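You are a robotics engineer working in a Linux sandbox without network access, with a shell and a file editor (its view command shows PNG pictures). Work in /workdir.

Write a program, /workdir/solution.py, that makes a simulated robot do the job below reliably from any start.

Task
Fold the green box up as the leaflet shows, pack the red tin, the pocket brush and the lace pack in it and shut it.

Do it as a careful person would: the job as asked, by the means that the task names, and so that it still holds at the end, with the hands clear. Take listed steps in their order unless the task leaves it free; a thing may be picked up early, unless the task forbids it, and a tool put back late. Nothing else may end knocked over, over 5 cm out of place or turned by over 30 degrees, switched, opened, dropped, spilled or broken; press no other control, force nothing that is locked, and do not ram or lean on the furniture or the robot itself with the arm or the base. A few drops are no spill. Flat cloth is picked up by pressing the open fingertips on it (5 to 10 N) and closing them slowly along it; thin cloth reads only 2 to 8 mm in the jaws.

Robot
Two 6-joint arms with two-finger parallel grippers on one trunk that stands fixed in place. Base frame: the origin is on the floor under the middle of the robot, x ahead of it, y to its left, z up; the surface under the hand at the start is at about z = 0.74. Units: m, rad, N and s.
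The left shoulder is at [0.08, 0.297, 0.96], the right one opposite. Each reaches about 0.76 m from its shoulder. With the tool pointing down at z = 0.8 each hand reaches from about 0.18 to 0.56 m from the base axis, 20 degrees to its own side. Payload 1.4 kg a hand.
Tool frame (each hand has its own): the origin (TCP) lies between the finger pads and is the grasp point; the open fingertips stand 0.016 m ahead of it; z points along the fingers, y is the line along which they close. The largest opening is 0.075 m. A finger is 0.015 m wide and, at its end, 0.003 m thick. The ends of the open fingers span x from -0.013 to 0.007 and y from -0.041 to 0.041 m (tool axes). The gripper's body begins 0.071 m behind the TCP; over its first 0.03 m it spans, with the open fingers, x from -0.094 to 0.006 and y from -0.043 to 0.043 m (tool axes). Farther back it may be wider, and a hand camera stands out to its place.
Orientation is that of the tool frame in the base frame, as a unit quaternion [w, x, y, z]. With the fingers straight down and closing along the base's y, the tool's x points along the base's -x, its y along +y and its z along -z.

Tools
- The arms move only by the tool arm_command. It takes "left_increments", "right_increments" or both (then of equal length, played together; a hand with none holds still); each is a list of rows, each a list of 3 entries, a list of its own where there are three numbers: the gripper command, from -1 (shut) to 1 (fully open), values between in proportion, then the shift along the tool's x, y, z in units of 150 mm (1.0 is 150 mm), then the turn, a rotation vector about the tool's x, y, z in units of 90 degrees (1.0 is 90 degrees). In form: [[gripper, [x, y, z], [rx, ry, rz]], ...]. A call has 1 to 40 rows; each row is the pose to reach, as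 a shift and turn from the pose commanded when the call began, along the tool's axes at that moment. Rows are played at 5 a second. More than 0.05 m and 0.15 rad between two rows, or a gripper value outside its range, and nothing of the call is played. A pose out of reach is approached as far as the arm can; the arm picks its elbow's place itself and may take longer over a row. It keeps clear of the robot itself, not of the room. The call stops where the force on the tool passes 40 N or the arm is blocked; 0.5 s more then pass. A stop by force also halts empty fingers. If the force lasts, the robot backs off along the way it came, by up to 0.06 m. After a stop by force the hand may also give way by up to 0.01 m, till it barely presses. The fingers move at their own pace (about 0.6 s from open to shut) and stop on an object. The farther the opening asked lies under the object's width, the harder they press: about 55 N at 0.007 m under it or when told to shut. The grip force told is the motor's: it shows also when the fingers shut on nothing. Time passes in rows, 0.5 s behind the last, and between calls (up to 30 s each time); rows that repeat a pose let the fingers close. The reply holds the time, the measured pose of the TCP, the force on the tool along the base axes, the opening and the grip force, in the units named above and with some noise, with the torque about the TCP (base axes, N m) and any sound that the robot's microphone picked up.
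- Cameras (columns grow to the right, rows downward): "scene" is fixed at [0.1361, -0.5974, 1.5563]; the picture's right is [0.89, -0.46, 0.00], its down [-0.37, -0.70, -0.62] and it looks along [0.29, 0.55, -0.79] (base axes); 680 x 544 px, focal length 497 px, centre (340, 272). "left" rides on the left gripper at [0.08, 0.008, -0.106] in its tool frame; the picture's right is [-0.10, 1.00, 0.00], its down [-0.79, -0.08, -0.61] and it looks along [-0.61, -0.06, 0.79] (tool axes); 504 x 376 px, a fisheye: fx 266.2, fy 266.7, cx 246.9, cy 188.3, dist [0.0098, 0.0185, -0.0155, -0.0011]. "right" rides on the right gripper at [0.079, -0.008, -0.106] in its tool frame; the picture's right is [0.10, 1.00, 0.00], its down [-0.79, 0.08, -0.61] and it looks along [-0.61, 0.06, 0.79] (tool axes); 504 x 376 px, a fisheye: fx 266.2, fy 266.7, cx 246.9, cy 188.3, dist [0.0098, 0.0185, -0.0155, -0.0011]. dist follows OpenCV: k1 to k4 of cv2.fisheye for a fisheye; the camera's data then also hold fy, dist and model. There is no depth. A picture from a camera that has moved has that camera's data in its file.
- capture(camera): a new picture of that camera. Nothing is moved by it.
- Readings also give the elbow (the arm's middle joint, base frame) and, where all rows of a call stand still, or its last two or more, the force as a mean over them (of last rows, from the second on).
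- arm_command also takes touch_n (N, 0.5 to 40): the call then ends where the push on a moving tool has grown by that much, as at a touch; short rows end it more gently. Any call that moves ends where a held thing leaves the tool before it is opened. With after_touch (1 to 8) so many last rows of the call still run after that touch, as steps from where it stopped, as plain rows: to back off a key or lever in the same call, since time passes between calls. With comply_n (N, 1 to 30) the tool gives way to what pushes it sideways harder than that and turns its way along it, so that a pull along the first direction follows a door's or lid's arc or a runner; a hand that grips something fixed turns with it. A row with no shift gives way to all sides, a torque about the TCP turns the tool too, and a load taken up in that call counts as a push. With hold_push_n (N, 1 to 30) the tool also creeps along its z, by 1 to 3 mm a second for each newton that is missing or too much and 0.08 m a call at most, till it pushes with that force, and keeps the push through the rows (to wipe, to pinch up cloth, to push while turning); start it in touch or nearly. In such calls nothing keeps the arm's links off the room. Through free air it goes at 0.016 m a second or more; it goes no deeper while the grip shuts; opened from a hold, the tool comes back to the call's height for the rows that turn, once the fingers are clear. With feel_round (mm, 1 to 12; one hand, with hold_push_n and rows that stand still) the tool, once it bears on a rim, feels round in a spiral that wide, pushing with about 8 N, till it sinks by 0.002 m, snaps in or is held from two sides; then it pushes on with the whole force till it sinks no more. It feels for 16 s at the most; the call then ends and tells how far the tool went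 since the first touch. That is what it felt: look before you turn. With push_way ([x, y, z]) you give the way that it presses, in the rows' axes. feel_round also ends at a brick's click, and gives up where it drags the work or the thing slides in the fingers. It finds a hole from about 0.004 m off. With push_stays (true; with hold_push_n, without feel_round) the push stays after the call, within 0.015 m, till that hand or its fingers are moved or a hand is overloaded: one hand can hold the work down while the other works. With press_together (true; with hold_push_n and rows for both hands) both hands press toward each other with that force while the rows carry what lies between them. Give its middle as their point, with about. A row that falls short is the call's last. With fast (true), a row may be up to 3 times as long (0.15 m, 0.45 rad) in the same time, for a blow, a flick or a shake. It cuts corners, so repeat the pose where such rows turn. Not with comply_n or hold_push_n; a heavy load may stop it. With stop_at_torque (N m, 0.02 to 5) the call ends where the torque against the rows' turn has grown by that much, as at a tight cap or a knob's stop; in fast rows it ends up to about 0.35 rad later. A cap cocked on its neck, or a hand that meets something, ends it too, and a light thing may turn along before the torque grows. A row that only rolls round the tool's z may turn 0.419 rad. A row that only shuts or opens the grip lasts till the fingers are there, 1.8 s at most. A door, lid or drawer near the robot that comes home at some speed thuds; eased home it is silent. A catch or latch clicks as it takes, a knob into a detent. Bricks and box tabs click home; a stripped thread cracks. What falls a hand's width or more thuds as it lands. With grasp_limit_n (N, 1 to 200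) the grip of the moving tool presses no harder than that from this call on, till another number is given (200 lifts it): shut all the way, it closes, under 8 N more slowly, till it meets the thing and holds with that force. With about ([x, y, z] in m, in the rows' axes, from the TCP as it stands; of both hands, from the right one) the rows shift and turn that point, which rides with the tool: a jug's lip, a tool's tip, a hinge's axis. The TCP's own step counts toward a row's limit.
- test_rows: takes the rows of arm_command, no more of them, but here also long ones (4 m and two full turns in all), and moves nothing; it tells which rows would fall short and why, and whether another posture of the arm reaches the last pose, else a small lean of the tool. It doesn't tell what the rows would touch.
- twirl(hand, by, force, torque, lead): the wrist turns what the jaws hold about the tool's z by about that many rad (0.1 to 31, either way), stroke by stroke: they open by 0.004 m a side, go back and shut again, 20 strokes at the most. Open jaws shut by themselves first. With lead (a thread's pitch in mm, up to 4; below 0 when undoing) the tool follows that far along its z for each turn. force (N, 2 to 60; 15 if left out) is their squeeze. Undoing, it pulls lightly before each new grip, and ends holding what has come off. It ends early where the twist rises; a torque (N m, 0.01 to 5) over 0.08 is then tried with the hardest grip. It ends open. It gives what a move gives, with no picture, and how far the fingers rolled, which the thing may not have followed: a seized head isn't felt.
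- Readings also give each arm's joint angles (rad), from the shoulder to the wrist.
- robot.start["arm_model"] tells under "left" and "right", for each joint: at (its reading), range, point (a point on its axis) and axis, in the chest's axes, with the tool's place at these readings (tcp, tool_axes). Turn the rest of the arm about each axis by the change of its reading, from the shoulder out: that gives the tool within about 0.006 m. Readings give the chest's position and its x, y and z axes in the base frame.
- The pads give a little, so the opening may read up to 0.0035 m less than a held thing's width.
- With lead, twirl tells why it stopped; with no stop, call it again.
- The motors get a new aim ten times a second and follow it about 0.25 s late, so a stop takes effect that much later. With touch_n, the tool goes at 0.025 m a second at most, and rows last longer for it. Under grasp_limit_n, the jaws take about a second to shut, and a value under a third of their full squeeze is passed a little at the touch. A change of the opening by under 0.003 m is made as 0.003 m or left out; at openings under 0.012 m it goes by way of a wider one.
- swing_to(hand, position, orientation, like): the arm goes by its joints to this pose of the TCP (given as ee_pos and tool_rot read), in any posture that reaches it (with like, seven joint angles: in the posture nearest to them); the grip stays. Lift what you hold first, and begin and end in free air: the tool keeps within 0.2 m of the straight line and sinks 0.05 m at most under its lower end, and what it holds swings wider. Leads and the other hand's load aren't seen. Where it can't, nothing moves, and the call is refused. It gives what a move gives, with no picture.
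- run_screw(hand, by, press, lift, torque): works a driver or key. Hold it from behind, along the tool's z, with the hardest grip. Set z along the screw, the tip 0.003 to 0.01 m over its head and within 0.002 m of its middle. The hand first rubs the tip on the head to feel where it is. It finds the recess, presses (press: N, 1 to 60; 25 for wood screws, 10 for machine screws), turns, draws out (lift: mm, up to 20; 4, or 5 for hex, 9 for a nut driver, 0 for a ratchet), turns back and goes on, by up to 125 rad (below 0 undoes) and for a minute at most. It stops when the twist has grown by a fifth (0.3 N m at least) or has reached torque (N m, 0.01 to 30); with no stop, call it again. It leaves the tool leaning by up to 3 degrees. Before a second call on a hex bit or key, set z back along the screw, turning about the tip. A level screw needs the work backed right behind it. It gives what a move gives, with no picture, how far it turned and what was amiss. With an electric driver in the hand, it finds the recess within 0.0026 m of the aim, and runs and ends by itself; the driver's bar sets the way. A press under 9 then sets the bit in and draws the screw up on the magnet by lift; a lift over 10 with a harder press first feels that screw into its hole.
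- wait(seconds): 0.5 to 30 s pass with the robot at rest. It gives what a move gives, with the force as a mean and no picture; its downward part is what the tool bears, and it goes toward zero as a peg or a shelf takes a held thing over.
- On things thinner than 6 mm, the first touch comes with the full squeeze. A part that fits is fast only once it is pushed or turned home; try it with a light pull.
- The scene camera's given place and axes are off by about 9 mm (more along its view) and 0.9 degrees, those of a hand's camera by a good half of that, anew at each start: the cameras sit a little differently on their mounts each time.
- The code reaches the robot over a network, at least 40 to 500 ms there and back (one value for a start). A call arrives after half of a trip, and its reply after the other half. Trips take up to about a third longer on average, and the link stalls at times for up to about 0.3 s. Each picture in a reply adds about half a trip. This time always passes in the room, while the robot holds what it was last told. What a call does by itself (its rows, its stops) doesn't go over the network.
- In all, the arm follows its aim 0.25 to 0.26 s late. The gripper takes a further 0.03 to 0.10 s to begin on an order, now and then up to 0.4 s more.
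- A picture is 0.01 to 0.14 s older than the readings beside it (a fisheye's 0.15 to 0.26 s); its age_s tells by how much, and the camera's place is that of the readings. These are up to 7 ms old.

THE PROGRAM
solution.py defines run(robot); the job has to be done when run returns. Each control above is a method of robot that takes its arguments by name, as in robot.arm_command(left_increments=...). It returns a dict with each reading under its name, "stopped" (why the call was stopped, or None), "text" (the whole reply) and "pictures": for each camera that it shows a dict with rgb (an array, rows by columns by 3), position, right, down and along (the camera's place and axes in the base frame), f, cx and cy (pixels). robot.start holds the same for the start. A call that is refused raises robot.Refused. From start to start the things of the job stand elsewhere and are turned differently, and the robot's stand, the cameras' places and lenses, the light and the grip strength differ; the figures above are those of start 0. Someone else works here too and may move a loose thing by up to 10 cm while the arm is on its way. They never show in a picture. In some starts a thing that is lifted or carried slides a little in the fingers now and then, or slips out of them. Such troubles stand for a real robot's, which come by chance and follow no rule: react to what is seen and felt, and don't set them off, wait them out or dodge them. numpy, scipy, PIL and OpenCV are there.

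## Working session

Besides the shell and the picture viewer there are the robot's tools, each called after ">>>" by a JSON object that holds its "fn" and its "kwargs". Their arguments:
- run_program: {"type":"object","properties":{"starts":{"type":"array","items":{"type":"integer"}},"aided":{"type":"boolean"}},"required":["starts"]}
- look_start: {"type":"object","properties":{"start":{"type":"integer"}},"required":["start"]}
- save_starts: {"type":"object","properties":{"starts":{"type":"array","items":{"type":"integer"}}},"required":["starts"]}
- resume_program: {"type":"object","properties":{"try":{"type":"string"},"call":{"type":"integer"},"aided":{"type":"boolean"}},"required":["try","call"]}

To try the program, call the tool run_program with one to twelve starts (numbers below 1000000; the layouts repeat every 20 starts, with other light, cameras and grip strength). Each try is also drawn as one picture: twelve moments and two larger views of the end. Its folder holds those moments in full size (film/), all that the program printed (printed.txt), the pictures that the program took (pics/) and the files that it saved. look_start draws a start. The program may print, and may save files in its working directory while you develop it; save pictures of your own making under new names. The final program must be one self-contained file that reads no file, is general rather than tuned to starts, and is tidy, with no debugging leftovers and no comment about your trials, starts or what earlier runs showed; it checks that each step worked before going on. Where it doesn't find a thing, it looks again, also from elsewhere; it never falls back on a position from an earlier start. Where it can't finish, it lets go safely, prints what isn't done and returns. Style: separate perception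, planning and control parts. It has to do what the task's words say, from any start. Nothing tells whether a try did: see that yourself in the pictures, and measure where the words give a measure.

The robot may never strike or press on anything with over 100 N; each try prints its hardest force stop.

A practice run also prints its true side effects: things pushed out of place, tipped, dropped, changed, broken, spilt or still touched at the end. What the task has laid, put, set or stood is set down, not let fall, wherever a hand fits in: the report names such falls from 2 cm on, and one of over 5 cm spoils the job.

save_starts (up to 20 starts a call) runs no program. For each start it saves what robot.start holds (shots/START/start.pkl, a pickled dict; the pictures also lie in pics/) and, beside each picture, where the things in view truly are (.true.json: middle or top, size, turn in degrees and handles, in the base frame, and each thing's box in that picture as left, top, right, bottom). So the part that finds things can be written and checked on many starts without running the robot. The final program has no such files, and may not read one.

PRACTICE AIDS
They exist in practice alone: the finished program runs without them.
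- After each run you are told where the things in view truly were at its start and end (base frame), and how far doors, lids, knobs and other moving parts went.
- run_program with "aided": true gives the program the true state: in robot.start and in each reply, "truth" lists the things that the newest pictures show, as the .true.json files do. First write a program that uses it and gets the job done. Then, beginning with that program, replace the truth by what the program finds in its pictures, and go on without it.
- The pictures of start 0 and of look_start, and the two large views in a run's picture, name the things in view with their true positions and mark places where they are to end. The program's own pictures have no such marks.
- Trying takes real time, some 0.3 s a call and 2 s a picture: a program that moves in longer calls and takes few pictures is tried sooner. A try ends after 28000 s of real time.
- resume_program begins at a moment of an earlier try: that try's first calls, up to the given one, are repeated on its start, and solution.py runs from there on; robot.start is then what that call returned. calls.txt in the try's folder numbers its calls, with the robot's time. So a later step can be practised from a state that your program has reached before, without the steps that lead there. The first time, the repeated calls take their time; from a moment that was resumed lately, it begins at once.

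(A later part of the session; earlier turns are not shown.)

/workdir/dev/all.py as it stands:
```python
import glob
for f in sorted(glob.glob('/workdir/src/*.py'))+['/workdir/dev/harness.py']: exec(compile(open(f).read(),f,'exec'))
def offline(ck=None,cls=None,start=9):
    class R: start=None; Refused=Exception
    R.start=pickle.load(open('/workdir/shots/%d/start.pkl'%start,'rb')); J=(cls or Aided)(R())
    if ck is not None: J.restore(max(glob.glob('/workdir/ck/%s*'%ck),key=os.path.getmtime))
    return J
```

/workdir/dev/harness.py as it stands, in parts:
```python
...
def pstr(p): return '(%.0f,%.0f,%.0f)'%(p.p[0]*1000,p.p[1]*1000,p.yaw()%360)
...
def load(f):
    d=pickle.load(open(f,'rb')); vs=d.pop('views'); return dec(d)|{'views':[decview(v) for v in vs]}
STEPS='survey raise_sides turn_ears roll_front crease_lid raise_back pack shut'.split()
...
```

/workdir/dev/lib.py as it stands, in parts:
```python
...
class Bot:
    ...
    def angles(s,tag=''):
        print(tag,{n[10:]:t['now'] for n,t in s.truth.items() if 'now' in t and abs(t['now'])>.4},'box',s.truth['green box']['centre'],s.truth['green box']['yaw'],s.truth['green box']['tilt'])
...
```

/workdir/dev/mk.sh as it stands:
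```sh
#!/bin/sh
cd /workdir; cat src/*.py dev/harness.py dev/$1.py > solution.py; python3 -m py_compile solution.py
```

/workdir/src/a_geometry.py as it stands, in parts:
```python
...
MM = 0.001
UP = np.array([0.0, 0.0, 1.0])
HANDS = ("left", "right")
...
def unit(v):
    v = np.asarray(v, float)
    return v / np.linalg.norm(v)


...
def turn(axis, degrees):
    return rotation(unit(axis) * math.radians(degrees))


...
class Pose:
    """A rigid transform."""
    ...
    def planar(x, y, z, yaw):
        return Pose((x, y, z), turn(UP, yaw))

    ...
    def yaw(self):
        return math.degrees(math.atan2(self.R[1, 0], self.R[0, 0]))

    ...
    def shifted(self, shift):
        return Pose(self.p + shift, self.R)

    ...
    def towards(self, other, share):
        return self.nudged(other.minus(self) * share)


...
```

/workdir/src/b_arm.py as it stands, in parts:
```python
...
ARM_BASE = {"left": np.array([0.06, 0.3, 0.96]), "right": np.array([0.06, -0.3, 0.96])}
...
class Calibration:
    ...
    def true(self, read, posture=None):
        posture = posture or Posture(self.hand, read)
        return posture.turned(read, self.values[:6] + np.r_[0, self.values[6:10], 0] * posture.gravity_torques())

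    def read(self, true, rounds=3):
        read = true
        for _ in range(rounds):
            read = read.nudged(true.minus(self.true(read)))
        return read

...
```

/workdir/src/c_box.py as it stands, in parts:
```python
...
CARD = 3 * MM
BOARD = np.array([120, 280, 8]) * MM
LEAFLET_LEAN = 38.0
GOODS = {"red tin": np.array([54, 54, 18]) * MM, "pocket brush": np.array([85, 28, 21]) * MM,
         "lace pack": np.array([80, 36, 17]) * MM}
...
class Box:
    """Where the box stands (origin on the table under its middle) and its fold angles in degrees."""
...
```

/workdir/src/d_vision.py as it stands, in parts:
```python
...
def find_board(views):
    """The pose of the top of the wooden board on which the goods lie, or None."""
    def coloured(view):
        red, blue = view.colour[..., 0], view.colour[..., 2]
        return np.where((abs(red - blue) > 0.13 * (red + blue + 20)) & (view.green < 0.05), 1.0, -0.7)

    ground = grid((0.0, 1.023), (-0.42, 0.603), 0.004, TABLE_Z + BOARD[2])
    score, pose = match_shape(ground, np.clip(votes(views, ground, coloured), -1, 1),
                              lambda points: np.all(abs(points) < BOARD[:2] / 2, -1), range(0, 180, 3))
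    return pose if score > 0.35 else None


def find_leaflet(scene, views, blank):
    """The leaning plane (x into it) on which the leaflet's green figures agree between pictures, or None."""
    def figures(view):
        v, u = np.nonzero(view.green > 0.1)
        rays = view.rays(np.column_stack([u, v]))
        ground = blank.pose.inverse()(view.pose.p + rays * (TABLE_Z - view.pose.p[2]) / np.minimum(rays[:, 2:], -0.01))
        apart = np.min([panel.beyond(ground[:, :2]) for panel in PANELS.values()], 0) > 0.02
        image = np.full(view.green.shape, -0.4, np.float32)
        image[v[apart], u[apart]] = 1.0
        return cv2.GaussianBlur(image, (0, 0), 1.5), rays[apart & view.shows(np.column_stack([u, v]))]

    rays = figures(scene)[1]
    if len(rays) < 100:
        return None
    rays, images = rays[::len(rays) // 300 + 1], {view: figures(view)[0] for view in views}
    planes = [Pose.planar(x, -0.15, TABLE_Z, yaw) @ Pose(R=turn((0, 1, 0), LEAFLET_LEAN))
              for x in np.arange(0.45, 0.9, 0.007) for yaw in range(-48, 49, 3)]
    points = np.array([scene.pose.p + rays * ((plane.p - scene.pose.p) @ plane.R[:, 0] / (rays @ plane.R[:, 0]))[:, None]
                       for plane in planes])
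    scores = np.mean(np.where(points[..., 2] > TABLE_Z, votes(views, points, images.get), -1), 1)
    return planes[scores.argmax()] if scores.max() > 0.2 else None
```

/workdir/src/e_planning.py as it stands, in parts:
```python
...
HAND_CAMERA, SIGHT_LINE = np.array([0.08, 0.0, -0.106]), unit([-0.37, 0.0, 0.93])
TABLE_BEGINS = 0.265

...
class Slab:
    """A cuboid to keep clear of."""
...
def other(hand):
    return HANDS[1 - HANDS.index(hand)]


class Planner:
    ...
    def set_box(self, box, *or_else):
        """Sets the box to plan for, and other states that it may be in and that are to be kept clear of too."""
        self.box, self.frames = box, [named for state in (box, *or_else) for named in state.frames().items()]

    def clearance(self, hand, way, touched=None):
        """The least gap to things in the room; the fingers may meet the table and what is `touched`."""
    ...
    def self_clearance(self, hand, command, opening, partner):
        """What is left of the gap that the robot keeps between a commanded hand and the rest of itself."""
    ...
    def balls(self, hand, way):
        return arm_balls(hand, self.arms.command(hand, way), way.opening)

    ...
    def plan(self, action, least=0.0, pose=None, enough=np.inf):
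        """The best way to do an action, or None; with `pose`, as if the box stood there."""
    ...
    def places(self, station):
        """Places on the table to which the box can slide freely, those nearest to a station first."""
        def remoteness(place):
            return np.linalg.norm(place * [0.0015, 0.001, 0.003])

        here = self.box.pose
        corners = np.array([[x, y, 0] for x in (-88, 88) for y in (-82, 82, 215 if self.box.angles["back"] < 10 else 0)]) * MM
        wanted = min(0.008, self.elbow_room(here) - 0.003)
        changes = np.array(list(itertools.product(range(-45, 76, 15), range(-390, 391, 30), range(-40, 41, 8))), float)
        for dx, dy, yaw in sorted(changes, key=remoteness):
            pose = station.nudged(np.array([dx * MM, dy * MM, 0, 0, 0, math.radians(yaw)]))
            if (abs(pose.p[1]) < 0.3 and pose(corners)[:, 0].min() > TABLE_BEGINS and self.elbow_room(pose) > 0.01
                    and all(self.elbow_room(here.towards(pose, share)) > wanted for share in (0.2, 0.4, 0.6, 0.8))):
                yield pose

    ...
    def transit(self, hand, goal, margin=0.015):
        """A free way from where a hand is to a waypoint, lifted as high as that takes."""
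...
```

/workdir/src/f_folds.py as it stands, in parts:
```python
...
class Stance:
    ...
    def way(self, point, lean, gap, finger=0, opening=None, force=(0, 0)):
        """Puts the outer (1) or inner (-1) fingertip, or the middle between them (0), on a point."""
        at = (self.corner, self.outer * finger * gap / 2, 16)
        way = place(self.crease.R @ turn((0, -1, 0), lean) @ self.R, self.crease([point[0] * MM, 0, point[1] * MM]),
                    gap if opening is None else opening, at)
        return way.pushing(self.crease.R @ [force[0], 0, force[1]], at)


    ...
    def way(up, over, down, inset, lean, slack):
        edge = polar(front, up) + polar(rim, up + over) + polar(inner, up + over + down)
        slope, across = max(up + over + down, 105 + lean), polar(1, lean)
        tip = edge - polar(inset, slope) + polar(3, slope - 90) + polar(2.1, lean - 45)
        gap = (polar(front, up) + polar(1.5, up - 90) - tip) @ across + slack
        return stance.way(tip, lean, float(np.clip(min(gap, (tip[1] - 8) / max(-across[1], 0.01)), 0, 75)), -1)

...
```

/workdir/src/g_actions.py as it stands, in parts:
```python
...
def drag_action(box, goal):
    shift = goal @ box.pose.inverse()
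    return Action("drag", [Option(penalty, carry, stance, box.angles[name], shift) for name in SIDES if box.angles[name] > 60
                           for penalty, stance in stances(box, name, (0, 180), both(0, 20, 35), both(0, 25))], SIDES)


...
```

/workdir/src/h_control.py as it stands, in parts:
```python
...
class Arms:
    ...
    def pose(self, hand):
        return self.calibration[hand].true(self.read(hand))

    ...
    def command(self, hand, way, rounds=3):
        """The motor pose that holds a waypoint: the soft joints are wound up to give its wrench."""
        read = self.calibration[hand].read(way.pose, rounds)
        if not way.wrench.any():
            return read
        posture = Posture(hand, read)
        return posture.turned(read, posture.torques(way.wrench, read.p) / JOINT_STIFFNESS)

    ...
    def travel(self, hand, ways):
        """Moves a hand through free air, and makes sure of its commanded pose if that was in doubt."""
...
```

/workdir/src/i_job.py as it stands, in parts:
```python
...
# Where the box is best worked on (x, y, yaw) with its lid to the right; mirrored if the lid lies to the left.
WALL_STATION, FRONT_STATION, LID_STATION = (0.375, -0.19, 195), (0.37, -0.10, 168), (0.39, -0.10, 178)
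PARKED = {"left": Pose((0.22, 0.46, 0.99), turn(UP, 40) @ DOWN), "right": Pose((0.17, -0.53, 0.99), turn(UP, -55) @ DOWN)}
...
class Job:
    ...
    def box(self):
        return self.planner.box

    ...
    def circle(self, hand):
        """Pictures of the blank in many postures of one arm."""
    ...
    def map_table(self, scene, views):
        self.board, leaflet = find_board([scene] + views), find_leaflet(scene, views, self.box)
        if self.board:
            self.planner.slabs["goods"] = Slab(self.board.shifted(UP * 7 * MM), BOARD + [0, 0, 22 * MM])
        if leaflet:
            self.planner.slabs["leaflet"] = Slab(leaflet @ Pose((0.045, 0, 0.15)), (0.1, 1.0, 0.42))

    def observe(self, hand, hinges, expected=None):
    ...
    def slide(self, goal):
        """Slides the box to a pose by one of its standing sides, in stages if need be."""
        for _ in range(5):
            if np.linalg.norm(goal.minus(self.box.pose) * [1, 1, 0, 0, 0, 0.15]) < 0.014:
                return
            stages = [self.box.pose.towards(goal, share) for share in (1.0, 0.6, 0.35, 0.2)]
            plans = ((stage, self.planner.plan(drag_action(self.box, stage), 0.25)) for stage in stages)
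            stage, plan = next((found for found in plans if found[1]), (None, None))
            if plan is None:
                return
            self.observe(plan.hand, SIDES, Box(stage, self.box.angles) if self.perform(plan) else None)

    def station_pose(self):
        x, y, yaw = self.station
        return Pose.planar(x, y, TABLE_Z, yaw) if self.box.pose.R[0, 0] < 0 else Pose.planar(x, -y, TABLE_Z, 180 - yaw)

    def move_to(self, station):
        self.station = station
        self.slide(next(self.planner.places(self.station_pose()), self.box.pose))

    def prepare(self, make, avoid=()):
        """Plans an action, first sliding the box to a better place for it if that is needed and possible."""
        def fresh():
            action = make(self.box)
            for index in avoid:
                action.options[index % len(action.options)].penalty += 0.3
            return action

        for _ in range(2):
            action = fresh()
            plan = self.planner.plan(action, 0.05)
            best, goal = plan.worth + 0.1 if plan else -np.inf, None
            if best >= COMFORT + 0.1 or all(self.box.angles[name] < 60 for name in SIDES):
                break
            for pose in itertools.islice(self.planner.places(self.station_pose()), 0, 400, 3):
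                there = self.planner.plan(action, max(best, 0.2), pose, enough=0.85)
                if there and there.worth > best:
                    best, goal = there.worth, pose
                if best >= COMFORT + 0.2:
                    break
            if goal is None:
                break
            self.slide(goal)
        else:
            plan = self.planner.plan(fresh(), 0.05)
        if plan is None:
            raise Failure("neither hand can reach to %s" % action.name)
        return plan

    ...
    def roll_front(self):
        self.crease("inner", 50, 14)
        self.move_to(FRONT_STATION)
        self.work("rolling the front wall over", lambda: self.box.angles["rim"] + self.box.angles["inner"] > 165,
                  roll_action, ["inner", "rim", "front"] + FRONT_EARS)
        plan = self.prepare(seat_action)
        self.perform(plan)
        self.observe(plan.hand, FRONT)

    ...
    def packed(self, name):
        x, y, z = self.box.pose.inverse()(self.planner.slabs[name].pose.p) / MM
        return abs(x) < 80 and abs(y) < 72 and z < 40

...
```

```bash
cd /workdir && sed -i 's/(0.375, -0.19, 195)/(0.378, -0.215, 195)/' src/i_job.py && cat > dev/dry.py <<'E'
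"""dry run of the planning on saved starts: every action succeeds"""
exec(open('/workdir/dev/all.py').read())
import json
log=lambda *a:None
class Dry(Job):
    def __init__(s,start):
        class R: Refused=Exception
        R.start=pickle.load(open('/workdir/shots/%d/start.pkl'%start,'rb')); super().__init__(R()); s.out=[]; s.T={}; s.rows=0
        for f in glob.glob('/workdir/shots/%d/pics/*.true.json'%start):
            d=json.load(open(f)); s.T|={t['name']:t for t in d.get('things',d.get('truth'))}
        t=s.T['green box']; s.planner.set_box(Box(Pose.planar(*t['centre'][:2],.74,t['yaw'])))
        s.items={n:Slab(Pose.planar(*s.T[n]['centre'],s.T[n]['yaw']),GOODS[n]) for n in GOODS}
        b=s.items['pocket brush'].pose; s.board=Pose.planar(*(b.p[:2]+(s.items['red tin'].pose.p-b.p)[:2]*.12),.748,b.yaw())
        s.planner.slabs['goods']=Slab(s.board.shifted(UP*7*MM),BOARD+[0,0,22*MM])
        x,w=LEAF[start]; s.planner.slabs['leaflet']=Slab(Pose.planar(x,-.15,.74,w)@Pose(R=turn((0,1,0),38))@Pose((.045,0,.15)),(.1,1,.42))
        A=s.arms
        def move(ways,*a,**k):
            for h,w in ways.items(): A.way[h]=w[-1]; s.rows+=len(w)
        A.move=move; A.travel=lambda h,w:move({h:w}); A.pose=lambda h:A.way[h].pose; A.wait=lambda t:None; s.cameras.look=lambda n:None
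        A.play=lambda h,S:move({h:[S[-1].ways[-1]]}) if S else None
    def go(s,h,way,margin=.015):
        path=s.planner.transit(h,way,margin); c=min(s.planner.clearance(h,w) for w in path[1:-1] or path); P=s.planner
        sc=min(P.self_clearance(h,s.arms.command(h,w,1),w.opening,P.balls(other(h),s.arms.way[other(h)])) for w in path)
        if c<.002 or sc<0: s.out.append('<%s%.0f/%.0f>'%(h[0],c*1000,sc*1000))
        s.arms.travel(h,path)
    def in_place(s,h): return True
    def still_there(s,h,n): return True
    def holding(s,h,n): return True
    def track(s,views,expected,hinges): return expected
    def perform(s,plan):
        n=plan.action.name; s.out.append('%s%s%d'%(n[:3],'' if plan.hand=='right' else 'L',min(9,plan.worth*10))+('!' if plan.option.pins and not plan.pin else '')); return super().perform(plan)
    def slide(s,goal): super().slide(goal); s.out.append(pstr(s.box.pose))
    def find_goods(s,name):
        if name in s.planner.slabs and s.packed(name): return
        if s.out[-1]=='rake':
            it=s.items[name]; d=(it.pose.p-ARM_BASE['left'])*[1,1,0]; s.items[name]=Slab(it.pose.shifted(-d+unit(d)*.535),GOODS[name])
        for n in GOODS:
            if n==name or n not in s.planner.slabs: s.planner.slabs[n]=s.items[n]
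    def plan_transfer(s,name):
        r=super().plan_transfer(name); s.out.append('rake' if r[1] is None else '%s%s%d'%(name[:3],r[1].hand[0],r[0]*10)); return r
LEAF={0:(.68,6),1:(.67,8),2:(.63,8),3:(.67,-20),4:(.67,-5),5:(.60,-15),6:(.58,0),7:(.59,-7),8:(.66,0),9:(.59,-7),10:(.54,2),11:(.62,0),12:(.67,-12),13:(.63,8),14:(.55,5),15:(.58,-8),16:(.61,-14),17:(.65,-12),18:(.56,0),19:(.56,4)}
for k in map(int,sys.argv[1:]):
    J=Dry(k); t=time.time()
    try:
        J.out.append('cal%d'%sum(len(J.circle(h)) for h in HANDS))
        for st in STEPS[1:]: getattr(J,st)(); J.out.append('|')
    except Failure as e: J.out.append('FAIL %s'%e)
    print(k,' '.join(J.out),'%.0fs rows %d'%(time.time()-t,J.rows),flush=True)
E
export OMP_NUM_THREADS=1 OPENBLAS_NUM_THREADS=1; (timeout 560 python3 dev/dry.py 6 1 3 10 11 > v/d1.txt 2>&1 &  timeout 560 python3 dev/dry.py 14 18 19 8 16 > v/d2.txt 2>&1; wait); cat v/d1.txt v/d2.txt
```

```text
6 cal12 pry9 swi9 dra6 (378,-175,353) pry9 swi8 pre9 pre9 | dra9 (408,-175,9) ear6 ear9 ear9 ear9 | pry7 dra9 (370,-170,4) rol9 sea9 | dra9 (390,-170,2) pryL6 swiL8 pryL8 swiL8 preL8 pryL8 swiL7 preL9 | dra9 (390,-140,346) lifL7 raiL9 | redl7 pocl8 lacl4 | dra3 (390,70,346) shuL7 | 14s rows 1636
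1 cal12 pry9 swi8 dra6 (378,-215,195) pry9 swi9 pre9 pre9 | ear9 ear9 ear9 ear9 | pry7 dra2 (370,-100,176) dra9 (370,-70,176) rolL7 sea9 | dra9 (390,-100,178) pry9 swi9 pry9 swi8 pre9 pry9 swi9 pre9 | lif9 rai7 <r-3/114> | redl8 pocl6 rake FAIL the lace pack is out of reach 9s rows 1385
3 cal12 pry6 swi7 draL9 dra5 (363,-215,187) pry9 swi9 pre9 pre9 | ear9 ear9 ear9 ear8 | pry7 dra3 (370,-100,176) dra9 (370,-70,176) rolL8 sea9 | dra9 (390,-100,178) pry9 swi9 pry9 swi8 pre9 pry9 swi9 pre9 | lif9 rai7 <r-3/114> | redl8 pocl8 lacl5 | shu7 | 11s rows 1578
10 cal10 pry9 swi8 dra5 (363,-215,187) dra5 (378,-215,179) pry9 swi8 pre9 pre9 | ear9 ear9 ear9 ear5 | pry7 dra9 (400,-160,168) rolL4 sea9 | dra9 (390,-100,178) pry9 swi9 pry9 swi8 pre9 pry9 swi9 pre9 | lif9 rai7 <r-3/114> | redl8 pocl8 lacr5 | shu7 | 13s rows 1534
11 cal12 pry9 swi7 dra9 (378,-215,195) pry9 swi9 pre9 pre9 | ear9 ear9 ear9 ear8 | pry7 dra9 (370,-190,176) dra9 (370,-220,176) rolL0 sea9 | dra8 dra9 (390,-100,178) pry9 swi9 pry9 swi8 pre9 pry9 swi9 pre9 | lif9 rai7 <r-3/114> | redl6 pocl8 lacl5 | shu7 | 14s rows 1534
14 cal12 pry9 swi9 dra2 (378,-215,187) pry7 swi8 pre9 pre9 | ear9 ear9 ear9 ear7 | pry7 dra9 (370,-160,176) dra9 (370,-160,184) rolL4 sea9 | dra9 (390,-100,178) pry9 swi9 pry9 swi8 pre9 pry9 swi9 pre9 | lif9 rai7 <r-3/114> | redl8 pocl8 lacl5 | shu7 | 13s rows 1492
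18 cal10 pry9 swi9 dra4 dra5 (363,-215,187) dra5 (378,-215,179) pry9 swi8 pre9 pre9 | ear9 ear9 ear9 ear5 | pry7 dra9 (385,-160,184) dra9 (370,-220,176) rolL0 sea9 | dra8 dra9 (390,-100,178) pry9 swi9 pry9 swi8 pre9 pry9 swi9 pre9 | lif9 rai7 <r-3/114> | redl8 pocl8 lacr5 | shu7 | 14s rows 1559
19 cal11 pry9 swi9 dra2 (378,-215,187) pry7 swi8 pre9 pre9 | ear9 ear9 ear9 ear7 | pry7 dra9 (370,-160,176) dra9 (385,-190,184) rolL3 sea9 | dra4 (390,-100,178) pry9 swi9 pry9 swi8 pre9 pry9 swi9 pre9 | lif9 rai7 <r-3/114> | redr8 pocr8 lacl5 | shu7 | 13s rows 1487
8 cal12 pry6 swiL6 dra9 (378,-215,195) pry9 swi9 pre9 pre9 | ear9 ear9 ear9 ear9 | pry7 dra2 (370,-100,176) dra9 (370,-70,176) rolL8 sea9 | dra9 (390,-100,178) pry9 swi9 pry9 swi8 pre9 pry9 swi9 pre9 | lif9 rai7 <r-3/114> | redl8 rake pocl6 rake FAIL the lace pack is out of reach 9s rows 1485
16 cal12 pryL9 swiL8 dra9 (363,-215,179) pry9 swi9 pre9 pre9 | ear9 ear9 ear9 dra9 dra9 (363,-95,187) earL8 | pryL7 dra9 (370,-100,176) rolL4 sea9 | dra9 (390,-100,178) pry9 swi9 pry9 swi8 pre9 pry9 swi9 pre9 | lif9 rai7 <r-3/114> | redl8 pocl8 lacl5 | shu7 | 13s rows 1557
```

```bash
cd /workdir && cat > dev/sub.py <<'E'
def sub(f,*pairs):
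    f=f if '/' in f else '/workdir/src/'+f
    s=open(f).read()
    for a,b in pairs:
        assert a in s,(f,a)
        s=s.replace(a,b)
    open(f,'w').write(s)
def swap(f,start,end,new):
    f=f if '/' in f else '/workdir/src/'+f
    s=open(f).read(); i=s.index(start); j=s.index(end,i+1) if end else len(s)
    open(f,'w').write(s[:i]+new+s[j:])
E
python3 - <<'E'
exec(open('dev/sub.py').read())
sub('d_vision.py',('''    """The leaning plane (x into it) on which the leaflet's green figures agree between pictures, or None."""''','''    """The leaflet's foot (x into the sheet) and width: the leaning plane on which its figures agree between pictures."""'''),
('''    return planes[scores.argmax()] if scores.max() > 0.2 else None
''','''    plane = planes[scores.argmax()]
    first, last = np.percentile((points[scores.argmax()] - plane.p) @ plane.R[:, 1], (1, 99))
    return (plane @ Pose((0, (first + last) / 2, 0)), max(last - first + 0.1, 0.48)) if scores.max() > 0.2 else None
'''),
('''lambda points: np.all(abs(points) < BOARD[:2] / 2, -1), range(0, 180, 3))''','''lambda points: np.all(abs(points) < BOARD[:2] / 2 - [0, BOARD_LABEL / 2], -1), range(0, 180, 3))'''))
sub('c_box.py',("BOARD = np.array([120, 280, 8]) * MM","BOARD, BOARD_LABEL = np.array([120, 280, 8]) * MM, 25 * MM"))
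sub('e_planning.py',('''        corners = np.array([[x, y, 0] for x in (-88, 88) for y in (-82, 82, 215 if self.box.angles["back"] < 10 else 0)]) * MM
''','''        on_lid = self.box.angles["front"] > 60 and self.box.angles["back"] < 10
        corners = np.array([[x, y, 0] for x in (-88, 88) for y in (-82, 240 if on_lid else 82)]) * MM
'''),("range(-45, 76, 15), range(-390, 391, 30)","range(-45, 76, 15), range(-400, 401, 20)"),("TABLE_BEGINS = 0.265","TABLE_BEGINS = 0.25"))
sub('i_job.py',('''            self.planner.slabs["goods"] = Slab(self.board.shifted(UP * 7 * MM), BOARD + [0, 0, 22 * MM])
        if leaflet:
            self.planner.slabs["leaflet"] = Slab(leaflet @ Pose((0.045, 0, 0.15)), (0.1, 1.0, 0.42))
''','''            self.planner.slabs["board"] = Slab(self.board.shifted(-UP * BOARD[2] / 2), BOARD + [0, BOARD_LABEL, 0])
            self.planner.slabs["goods"] = Slab(self.board.shifted(UP * 0.011), (0.095, 0.25, 0.022))
        if leaflet:
            self.planner.slabs["leaflet"] = Slab(leaflet[0] @ Pose((0.045, 0, 0.15)), (0.1, leaflet[1], 0.42))
'''),('''        if self.board:
            self.planner.slabs["board"] = Slab(self.board.shifted(-UP * BOARD[2] / 2), BOARD)
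''',''),("itertools.islice(self.planner.places(self.station_pose()), 0, 400, 3)","itertools.islice(self.planner.places(self.station_pose()), 500)"),
("        self.move_to(FRONT_STATION)\n","        self.station = FRONT_STATION\n"),("(0.37, -0.10, 168)","(0.37, -0.08, 170)"))
sub('dev/dry.py',("s.planner.slabs['goods']=Slab(s.board.shifted(UP*7*MM),BOARD+[0,0,22*MM])","s.planner.slabs['goods']=Slab(s.board.shifted(UP*.011),(.095,.25,.022)); s.planner.slabs['board']=Slab(s.board.shifted(-UP*.004),BOARD+[0,.025,0])"),("(.1,1,.42)","(.1,.48,.42)"))
E
export OMP_NUM_THREADS=1 OPENBLAS_NUM_THREADS=1; (timeout 560 python3 dev/dry.py 1 10 11 2 4 5 7 9 12 > v/d1.txt 2>&1 &  timeout 560 python3 dev/dry.py 14 18 19 8 16 13 15 17 6 > v/d2.txt 2>&1; wait); cat v/d1.txt v/d2.txt | sed 's/pry9 swi9 pry9 swi8 pre9 pry9 swi9 pre9/~/; s/ear9 ear9 ear9/~/; s/lif9 rai7 <r-3.114>/~/; s/pre9 pre9/~/; s/dra9 (390,-100,178)/C/'
```

```text
1 cal12 pry9 swi8 dra6 (378,-215,195) pry9 swi9 ~ | ~ ear9 | pry7 dra2 (370,-80,170) rolL8 sea9 | C ~ | ~ | redl8 pocl6 rake lacl6 | shu7 | 10s rows 1459
10 cal10 pry9 swi8 dra2 (378,-235,187) pry8 swi8 ~ | ~ ear9 | pry7 dra9 (370,-220,170) rolL4 sea9 | dra7 C ~ | ~ | redl8 pocl8 lacr5 | shu7 | 22s rows 1540
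11 cal12 pry9 swi7 dra9 (378,-215,195) pry9 swi9 ~ | ~ ear8 | pry7 dra9 (370,-220,170) rolL4 sea9 | dra7 C ~ | ~ | redl6 pocl8 lacl5 | shu7 | 28s rows 1519
2 cal12 pry9 swi8 dra6 (378,-215,195) pry9 swi9 ~ | ~ ear9 | pry7 dra9 (370,-120,162) rolL6 sea9 | C ~ | ~ | redl8 pocl8 lacl5 | shu7 | 28s rows 1443
4 cal12 pry9 swi7 dra9 dra7 (378,-215,195) pry9 swi9 ~ | ~ ear9 | pry7 dra9 (370,-120,162) rolL6 sea9 | C ~ | ~ | redl8 pocl8 lacl4 | shu7 | 29s rows 1470
5 cal12 pry9 swi7 dra9 (363,-215,187) pry9 swi9 ~ | ~ ear8 | pry7 dra1 (370,-80,170) rolL8 sea9 | C ~ | ~ | redl7 pocl8 lacl5 | shu7 | 10s rows 1453
7 cal12 pry9 swi7 dra9 dra9 dra9 (378,-215,187) pry9 swi9 ~ | ~ ear7 | pry7 dra8 dra9 (370,-80,170) rolL8 sea9 | C ~ | ~ | redl8 pocl8 lacl4 | shu7 | 12s rows 1524
9 cal12 pry9 swi9 dra0 (378,-215,187) pry7 swi8 ~ | ~ ear7 | pry7 dra8 (355,-140,178) rolL4 sea9 | C ~ | ~ | redl8 pocl8 lacl5 | shu7 | 31s rows 1421
12 cal12 pry9 swi7 dra9 (378,-215,195) pry9 swi9 ~ | ~ ear9 | pry7 dra5 (370,-80,194) rolL7 sea9 | C ~ | ~ | redl8 pocl8 lacl5 | shu7 | 15s rows 1424
14 cal12 pry9 swi9 dra4 (363,-215,195) pry8 swi8 ~ | ~ ear9 | pry6 dra9 (385,-160,186) rolL4 sea9 | C ~ | ~ | redl8 pocl8 lacl5 | shu7 | 27s rows 1462
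18 cal10 pry9 swi9 dra4 dra1 (378,-215,187) pry7 swi8 ~ | ~ ear7 | pry7 dra9 (370,-220,170) rolL4 sea9 | dra7 C ~ | ~ | redl8 pocl8 lacr5 | shu7 | 23s rows 1508
19 cal11 pry9 swi9 dra1 (378,-235,195) pry9 swi8 ~ | ~ ear9 | pry7 dra9 (370,-220,170) rolL4 sea9 | dra7 C ~ | ~ | redr8 pocr8 lacl5 | shu7 | 26s rows 1492
8 cal12 pry6 swiL6 dra9 (378,-215,195) pry9 swi9 ~ | ~ ear9 | pry7 dra2 (370,-80,170) rolL8 sea9 | C ~ | ~ | redl8 rake pocl6 rake lacl6 | shu7 | 9s rows 1580
16 cal12 pryL9 swiL8 dra9 (378,-215,187) pry9 swi9 ~ | ~ ear7 | pry7 dra7 (400,-100,170) rolL7 sea9 | C ~ | ~ | redl8 pocl8 lacl5 | shu7 | 13s rows 1506
13 cal12 pry9 swi7 dra9 (378,-215,195) pry9 swi9 ~ | ~ ear9 | pry7 dra2 (370,-120,194) rolL4 sea9 | C ~ | ~ | redl8 pocl8 rake lacl4 | shu7 | 50s rows 1473
15 cal12 pry9 swi8 dra9 dra9 (363,-215,187) pry9 swi9 ~ | ~ ear8 | pry7 dra1 (370,-80,170) rolL8 sea9 | C ~ | ~ | redl8 pocl8 lacl5 | shu7 | 11s rows 1472
17 cal12 pry9 swi8 dra1 (378,-215,195) pry9 swi9 ~ | ~ ear9 | pry7 dra3 (370,-80,186) rolL7 sea9 | C ~ | ~ | redl0 pocl6 lacl4 | shu7 | 9s rows 1460
6 cal12 pry9 swi9 dra5 (363,-165,345) pry8 swi9 ~ | dra9 (378,-165,17) ear8 ~ | pry7 rol5 sea9 | dra9 (390,-160,354) dra9 (360,-160,2) pryL7 swiL9 pryL9 swiL8 preL9 dra9 (390,-120,2) pryL9 swiL7 preL9 | dra9 (390,-120,346) lifL8 raiL9 | redl7 pocl8 lacl4 | draL7 (375,100,354) shuL7 | 19s rows 1756
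```

```bash
cd /workdir && python3 - <<'E'
exec(open('dev/sub.py').read())
sub('i_job.py',('''            stages = [self.box.pose.towards(goal, share) for share in (1.0, 0.6, 0.35, 0.2)]
            plans = ((stage, self.planner.plan(drag_action(self.box, stage), 0.25)) for stage in stages)
''','''            stages = [self.box.pose.towards(goal, share) for share in (1.0, 0.6, 0.35, 0.2)]
            plans = ((stage, self.planner.plan(drag_action(self.box, stage), least)) for least in (0.5, 0.2) for stage in stages)
'''))
E
sh dev/mk.sh x1
```

```text
(no output)
```

>>> {"fn": "run_program", "kwargs": {"starts": [1,6,10,11,18], "aided": true}}

```text
start 1: the program ran to its end; ended at 1498 s after 763 calls; force stops 0; side effects: none; picture: runs/049_start1/film.png
truly, at the start (base frame, m): green box middle [0.428, -0.223, 0.741], turned 145.0 degrees; red tin middle [0.513, 0.211, 0.757], turned -119.0 degrees; green box inside top [0.427, -0.224, 0.743], turned 145.0 degrees; pocket brush middle [0.588, 0.17, 0.758], turned -119.0 degrees; lace pack middle [0.658, 0.132, 0.756], turned -119.0 degrees; green box right side middle [0.329, -0.154, 0.741], turned to 0.0 degrees (shut 90.0, open 0.0); green box right front ear middle [0.391, -0.066, 0.741], turned to -0.0 degrees (shut 90.0, open 0.0); green box right back ear middle [0.268, -0.242, 0.741], turned to 0.0 degrees (shut 90.0, open 0.0); green box front wall middle [0.492, -0.132, 0.741], turned to -0.0 degrees (shut 90.0, open 0.0); green box back wall middle [0.365, -0.314, 0.741], turned to -0.0 degrees (shut 90.0, open 0.0); green box right lid wing middle [0.212, -0.34, 0.741], turned to 0.0 degrees (shut 90.0, open 0.0); green box wall top middle [0.51, -0.106, 0.741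], turned to -0.0 degrees (shut 90.0, open 0.0); green box inner wall middle [0.529, -0.08, 0.741], turned to -0.0 degrees (shut 90.0, open 0.0); green box lid middle [0.304, -0.4, 0.741], turned to -0.0 degrees (shut 90.0, open 0.0); green box left side middle [0.527, -0.292, 0.741], turned to -0.0 degrees (shut 90.0, open 0.0); green box left front ear middle [0.589, -0.204, 0.741], turned to -0.0 degrees (shut 90.0, open 0.0)
truly, at the end (base frame, m): green box middle [0.423, -0.049, 0.742], turned -159.0 degrees; red tin middle [0.513, 0.211, 0.757], turned -119.0 degrees; green box inside top [0.424, -0.051, 0.743], turned -159.0 degrees; pocket brush middle [0.588, 0.17, 0.758], turned -119.0 degrees; lace pack middle [0.658, 0.132, 0.756], turned -119.0 degrees; green box right lid wing middle [0.406, -0.292, 0.756], turned to 39.5 degrees (shut 90.0, open 0.0)
truly, parts that move: green box right side turns from 90 (shut) to 0 (open) degrees: 0 at the start, 0 to 151 on the way, 90 at the end; green box right front ear turns from 90 (shut) to 0 (open) degrees: -0 at the start, -38.7 to 144.9 on the way, 89.6 at the end; green box right back ear turns from 90 (shut) to 0 (open) degrees: 0 at the start, -39 to 144.7 on the way, 83.6 at the end; green box front wall turns from 90 (shut) to 0 (open) degrees: -0 at the start, -0.4 to 90.5 on the way, 89.5 at the end; green box back wall turns from 90 (shut) to 0 (open) degrees: -0 at the start, -2.7 to 3.6 on the way, -0 at the end; green box right lid wing turns from 90 (shut) to 0 (open) degrees: 0 at the start, 0 to 119 on the way, 39.5 at the end; green box wall top turns from 90 (shut) to 0 (open) degrees: -0 at the start, -0.2 to 97.6 on the way, 92.3 at the end; green box inner wall turns from 90 (shut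) to 0 (open) degrees: -0 at the start, -0 to 112.4 on the way, 86.9 at the end
FAILED crease_lid folding the wing: it stands at 40 degrees
END fr90 ri92 in87 fl72 s+90 fe+90 be+84 w+40 s-90 fe-90 be-83

start 6: the program ran to its end; ended at 390 s after 180 calls; force stops 0; side effects: none; picture: runs/049_start6/film.png
truly, at the start (base frame, m): green box middle [0.394, -0.192, 0.741], turned -4.0 degrees; red tin middle [0.239, 0.274, 0.757], turned -96.0 degrees; green box inside top [0.395, -0.19, 0.743], turned -4.0 degrees; pocket brush middle [0.323, 0.265, 0.758], turned -96.0 degrees; lace pack middle [0.403, 0.256, 0.756], turned -96.0 degrees; goods board middle [0.313, 0.266, 0.744], turned -96.0 degrees; green box lid flap middle [0.414, 0.124, 0.741], turned to 0.0 degrees (shut 90.0, open 0.0); green box left back ear middle [0.281, -0.077, 0.741], turned to 0.0 degrees (shut 90.0, open 0.0); green box left lid wing middle [0.299, 0.034, 0.741], turned to 0.0 degrees (shut 90.0, open 0.0); green box lid middle [0.408, 0.024, 0.741], turned to 0.0 degrees (shut 90.0, open 0.0); green box left side middle [0.274, -0.185, 0.741], turned to -0.0 degrees (shut 90.0, open 0.0); green box back wall middle [0.401, -0.082, 0.741], turned to -0.0 degrees (shut 90.0, open 0.0); green box right lid wing middle [0.517, 0.02, 0.741], turned to 0.0 degrees (shut 90.0, open 0.0); green box left front ear middle [0.267, -0.292, 0.741], turned to -0.0 degrees (shut 90.0, open 0.0); green box right back ear middle [0.521, -0.092, 0.741], turned to 0.0 degrees (shut 90.0, open 0.0); green box front wall middle [0.388, -0.303, 0.741], turned to -0.0 degrees (shut 90.0, open 0.0)
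truly, at the end (base frame, m): green box middle [0.427, -0.083, 0.742], turned -52.0 degrees; red tin middle [0.239, 0.274, 0.757], turned -96.0 degrees; green box inside top [0.429, -0.082, 0.743], turned -52.0 degrees; pocket brush middle [0.323, 0.266, 0.758], turned -96.0 degrees; lace pack middle [0.403, 0.257, 0.756], turned -96.0 degrees; goods board middle [0.314, 0.267, 0.744], turned -96.0 degrees; green box right front ear middle [0.404, -0.226, 0.77], turned to -12.3 degrees (shut 90.0, open 0.0); green box inner wall middle [0.289, -0.191, 0.742], turned to 0.0 degrees (shut 90.0, open 0.0)
truly, parts that move: green box lid flap turns from 90 (shut) to 0 (open) degrees: 0 at the start, 0 to 0 on the way, 0 at the end; green box left back ear turns from 90 (shut) to 0 (open) degrees: 0 at the start, -51.2 to 0.5 on the way, -26.1 at the end; green box left lid wing turns from 90 (shut) to 0 (open) degrees: 0 at the start, 0 to 0.2 on the way, 0.2 at the end; green box lid turns from 90 (shut) to 0 (open) degrees: 0 at the start, 0 to 0 on the way, -0 at the end; green box left side turns from 90 (shut) to 0 (open) degrees: -0 at the start, -0 to 154.5 on the way, 91.7 at the end; green box back wall turns from 90 (shut) to 0 (open) degrees: -0 at the start, -0 to 0.4 on the way, -0 at the end; green box right lid wing turns from 90 (shut) to 0 (open) degrees: 0 at the start, 0 to 0.5 on the way, 0.5 at the end; green box left front ear turns from 90 (shut) to 0 (open) degrees: -0 at the start, -50.9 to -0 on the way, -25.9 at the end
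FAILED turn_ears neither hand can reach to ear
END s+88 fe+-12 be+-12 s-92 fe--26 be--26

start 10: the program ran to its end; ended at 250 s after 130 calls; force stops 0; side effects: none; picture: runs/049_start10/film.png
truly, at the start (base frame, m): green box middle [0.285, -0.21, 0.741], turned -163.0 degrees; red tin middle [0.405, 0.219, 0.757], turned 135.0 degrees; green box inside top [0.285, -0.212, 0.743], turned -163.0 degrees; pocket brush middle [0.344, 0.159, 0.758], turned 135.0 degrees; lace pack middle [0.287, 0.103, 0.756], turned 135.0 degrees; green box left side middle [0.4, -0.175, 0.741], turned to 0.0 degrees (shut 90.0, open 0.0); green box left back ear middle [0.431, -0.278, 0.741], turned to 0.0 degrees (shut 90.0, open 0.0); green box back wall middle [0.317, -0.316, 0.741], turned to -0.0 degrees (shut 90.0, open 0.0); green box left front ear middle [0.369, -0.072, 0.741], turned to -0.0 degrees (shut 90.0, open 0.0); green box front wall middle [0.253, -0.104, 0.741], turned to -0.0 degrees (shut 90.0, open 0.0); green box wall top middle [0.243, -0.073, 0.741], turned to -0.0 degrees (shut 90.0, open 0.0); green box left lid wing middle [0.453, -0.389, 0.741], turned to 0.0 degrees (shut 90.0, open 0.0); green box right side middle [0.169, -0.245, 0.741], turned to -0.0 degrees (shut 90.0, open 0.0); green box lid middle [0.347, -0.417, 0.741], turned to 0.0 degrees (shut 90.0, open 0.0); green box inner wall middle [0.234, -0.042, 0.741], turned to -0.0 degrees (shut 90.0, open 0.0); green box right back ear middle [0.201, -0.348, 0.741], turned to 0.0 degrees (shut 90.0, open 0.0)
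truly, at the end (base frame, m): green box middle [0.349, -0.222, 0.742], turned -174.0 degrees; red tin middle [0.405, 0.219, 0.757], turned 135.0 degrees; green box inside top [0.35, -0.224, 0.743], turned -174.0 degrees; pocket brush middle [0.344, 0.159, 0.758], turned 135.0 degrees; lace pack middle [0.287, 0.103, 0.756], turned 135.0 degrees; green box right lid wing middle [0.265, -0.453, 0.742], turned to 0.1 degrees (shut 90.0, open 0.0); green box right back ear middle [0.241, -0.343, 0.742], turned to 0.2 degrees (shut 90.0, open 0.0); green box lid flap middle [0.384, -0.537, 0.742], turned to 0.0 degrees (shut 90.0, open 0.0); green box lid middle [0.373, -0.437, 0.741], turned to 0.0 degrees (shut 90.0, open 0.0); green box back wall middle [0.362, -0.332, 0.741], turned to 0.0 degrees (shut 90.0, open 0.0); green box right side middle [0.229, -0.236, 0.742], turned to 0.1 degrees (shut 90.0, open 0.0); goods board middle [0.351, 0.166, 0.744], turned 135.0 degrees; green box left lid wing middle [0.482, -0.428, 0.742], turned to 0.0 degrees (shut 90.0, open 0.0); green box left back ear middle [0.462, -0.318, 0.769], turned to 0.0 degrees (shut 90.0, open 0.0)
truly, parts that move: green box left side turns from 90 (shut) to 0 (open) degrees: 0 at the start, 0 to 119.6 on the way, 69 at the end; green box left back ear turns from 90 (shut) to 0 (open) degrees: 0 at the start, 0 to 0 on the way, 0 at the end; green box back wall turns from 90 (shut) to 0 (open) degrees: -0 at the start, -0.2 to -0 on the way, 0 at the end; green box left front ear turns from 90 (shut) to 0 (open) degrees: -0 at the start, -0 to -0 on the way, 0 at the end; green box front wall turns from 90 (shut) to 0 (open) degrees: -0 at the start, -0 to 0.1 on the way, -0 at the end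; green box wall top turns from 90 (shut) to 0 (open) degrees: -0 at the start, -0 to -0 on the way, -0 at the end; green box left lid wing turns from 90 (shut) to 0 (open) degrees: 0 at the start, 0 to 0 on the way, 0 at the end; green box right side turns from 90 (shut) to 0 (open) degrees: -0 at the start, -0 to 0.1 on the way, 0.1 at the end
FAILED raise_sides neither hand can reach to pry
END s-69

start 11: the program ran to its end; ended at 711 s after 390 calls; force stops 0; side effects: none; picture: runs/049_start11/film.png
truly, at the start (base frame, m): green box middle [0.441, -0.197, 0.741], turned -179.0 degrees; red tin middle [0.593, 0.067, 0.757], turned 79.0 degrees; green box inside top [0.441, -0.199, 0.743], turned -179.0 degrees; pocket brush middle [0.51, 0.084, 0.758], turned 79.0 degrees; lace pack middle [0.432, 0.1, 0.756], turned 79.0 degrees; green box right side middle [0.32, -0.2, 0.741], turned to -0.0 degrees (shut 90.0, open 0.0); green box right front ear middle [0.318, -0.092, 0.741], turned to -0.0 degrees (shut 90.0, open 0.0); green box inner wall middle [0.437, -0.022, 0.741], turned to 0.0 degrees (shut 90.0, open 0.0); goods board middle [0.52, 0.082, 0.744], turned 79.0 degrees; green box wall top middle [0.438, -0.054, 0.741], turned to -0.0 degrees (shut 90.0, open 0.0); green box right back ear middle [0.322, -0.307, 0.741], turned to 0.0 degrees (shut 90.0, open 0.0); green box front wall middle [0.439, -0.086, 0.741], turned to -0.0 degrees (shut 90.0, open 0.0); green box back wall middle [0.443, -0.308, 0.741], turned to -0.0 degrees (shut 90.0, open 0.0); green box right lid wing middle [0.336, -0.419, 0.741], turned to 0.0 degrees (shut 90.0, open 0.0); green box left front ear middle [0.559, -0.087, 0.741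], turned to -0.0 degrees (shut 90.0, open 0.0); green box left side middle [0.561, -0.195, 0.741], turned to -0.0 degrees (shut 90.0, open 0.0)
truly, at the end (base frame, m): green box middle [0.512, -0.274, 0.742], turned 166.0 degrees; red tin middle [0.593, 0.067, 0.757], turned 79.0 degrees; green box inside top [0.512, -0.275, 0.743], turned 166.0 degrees; pocket brush middle [0.51, 0.084, 0.758], turned 79.0 degrees; lace pack middle [0.432, 0.1, 0.756], turned 79.0 degrees; green box right lid wing middle [0.354, -0.461, 0.742], turned to 0.3 degrees (shut 90.0, open 0.0); green box right back ear middle [0.385, -0.353, 0.767], turned to 0.0 degrees (shut 90.0, open 0.0); green box lid flap middle [0.437, -0.582, 0.742], turned to 0.0 degrees (shut 90.0, open 0.0); green box lid middle [0.461, -0.484, 0.741], turned to 0.0 degrees (shut 90.0, open 0.0); green box back wall middle [0.486, -0.381, 0.742], turned to -0.0 degrees (shut 90.0, open 0.0)
truly, parts that move: green box right side turns from 90 (shut) to 0 (open) degrees: -0 at the start, -0 to 118.5 on the way, 62.5 at the end; green box right front ear turns from 90 (shut) to 0 (open) degrees: -0 at the start, -0 to -0 on the way, 0 at the end; green box inner wall turns from 90 (shut) to 0 (open) degrees: 0 at the start, 0 to 0 on the way, 0 at the end; green box wall top turns from 90 (shut) to 0 (open) degrees: -0 at the start, -0 to -0 on the way, 0 at the end; green box right back ear turns from 90 (shut) to 0 (open) degrees: 0 at the start, 0 to 0 on the way, 0 at the end; green box front wall turns from 90 (shut) to 0 (open) degrees: -0 at the start, -0 to 0.2 on the way, 0 at the end; green box back wall turns from 90 (shut) to 0 (open) degrees: -0 at the start, -0.4 to 0.1 on the way, -0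 at the end; green box right lid wing turns from 90 (shut) to 0 (open) degrees: 0 at the start, 0 to 0.3 on the way, 0.3 at the end
FAILED raise_sides folding the side: it stands at 62 degrees
END s+62 s-94 fe--32 be--40

start 18: the program ran to its end; ended at 56 s after 31 calls; force stops 0; side effects: none; picture: runs/049_start18/film.png
truly, at the start (base frame, m): green box middle [0.302, -0.256, 0.741], turned 143.0 degrees; red tin middle [0.457, 0.129, 0.757], turned 98.0 degrees; green box inside top [0.301, -0.257, 0.743], turned 143.0 degrees; pocket brush middle [0.372, 0.117, 0.758], turned 98.0 degrees; lace pack middle [0.293, 0.106, 0.756], turned 98.0 degrees; green box right front ear middle [0.272, -0.097, 0.741], turned to -0.0 degrees (shut 90.0, open 0.0); goods board middle [0.382, 0.119, 0.744], turned 98.0 degrees; green box front wall middle [0.369, -0.168, 0.741], turned to -0.0 degrees (shut 90.0, open 0.0); green box right side middle [0.206, -0.183, 0.741], turned to 0.0 degrees (shut 90.0, open 0.0); green box wall top middle [0.389, -0.142, 0.741], turned to -0.0 degrees (shut 90.0, open 0.0); green box inner wall middle [0.408, -0.117, 0.741], turned to -0.0 degrees (shut 90.0, open 0.0); green box right back ear middle [0.141, -0.268, 0.741], turned to 0.0 degrees (shut 90.0, open 0.0); green box left front ear middle [0.463, -0.244, 0.741], turned to -0.0 degrees (shut 90.0, open 0.0); green box back wall middle [0.235, -0.344, 0.741], turned to -0.0 degrees (shut 90.0, open 0.0); green box left side middle [0.398, -0.329, 0.741], turned to -0.0 degrees (shut 90.0, open 0.0); green box left back ear middle [0.332, -0.415, 0.741], turned to 0.0 degrees (shut 90.0, open 0.0)
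truly, at the end (base frame, m): green box middle [0.302, -0.256, 0.741], turned 143.0 degrees; red tin middle [0.457, 0.129, 0.757], turned 98.0 degrees; green box inside top [0.301, -0.257, 0.743], turned 143.0 degrees; pocket brush middle [0.372, 0.117, 0.758], turned 98.0 degrees; lace pack middle [0.293, 0.106, 0.756], turned 98.0 degrees; green box lid flap middle [0.109, -0.508, 0.741], turned to 0.0 degrees (shut 90.0, open 0.0); green box left lid wing middle [0.255, -0.497, 0.741], turned to 0.0 degrees (shut 90.0, open 0.0); green box lid middle [0.17, -0.428, 0.741], turned to -0.0 degrees (shut 90.0, open 0.0); green box right lid wing middle [0.081, -0.364, 0.741], turned to 0.0 degrees (shut 90.0, open 0.0); green box back wall middle [0.235, -0.344, 0.741], turned to -0.0 degrees (shut 90.0, open 0.0); green box left back ear middle [0.332, -0.415, 0.741], turned to 0.0 degrees (shut 90.0, open 0.0); green box left side middle [0.398, -0.329, 0.741], turned to -0.0 degrees (shut 90.0, open 0.0); green box right side middle [0.206, -0.183, 0.741], turned to 0.0 degrees (shut 90.0, open 0.0); goods board middle [0.382, 0.119, 0.744], turned 98.0 degrees
truly, parts that move: green box right front ear turns from 90 (shut) to 0 (open) degrees: -0 at the start, -0 to -0 on the way, -0 at the end; green box front wall turns from 90 (shut) to 0 (open) degrees: -0 at the start, -0 to -0 on the way, -0 at the end; green box right side turns from 90 (shut) to 0 (open) degrees: 0 at the start, 0 to 0 on the way, 0 at the end; green box wall top turns from 90 (shut) to 0 (open) degrees: -0 at the start, -0 to -0 on the way, -0 at the end; green box inner wall turns from 90 (shut) to 0 (open) degrees: -0 at the start, -0 to -0 on the way, -0 at the end; green box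 right back ear turns from 90 (shut) to 0 (open) degrees: 0 at the start, 0 to 0 on the way, 0 at the end; green box left front ear turns from 90 (shut) to 0 (open) degrees: -0 at the start, -0 to -0 on the way, -0 at the end; green box back wall turns from 90 (shut) to 0 (open) degrees: -0 at the start, -0 to -0 on the way, -0 at the end
FAILED survey the right hand's way is blocked
END
```

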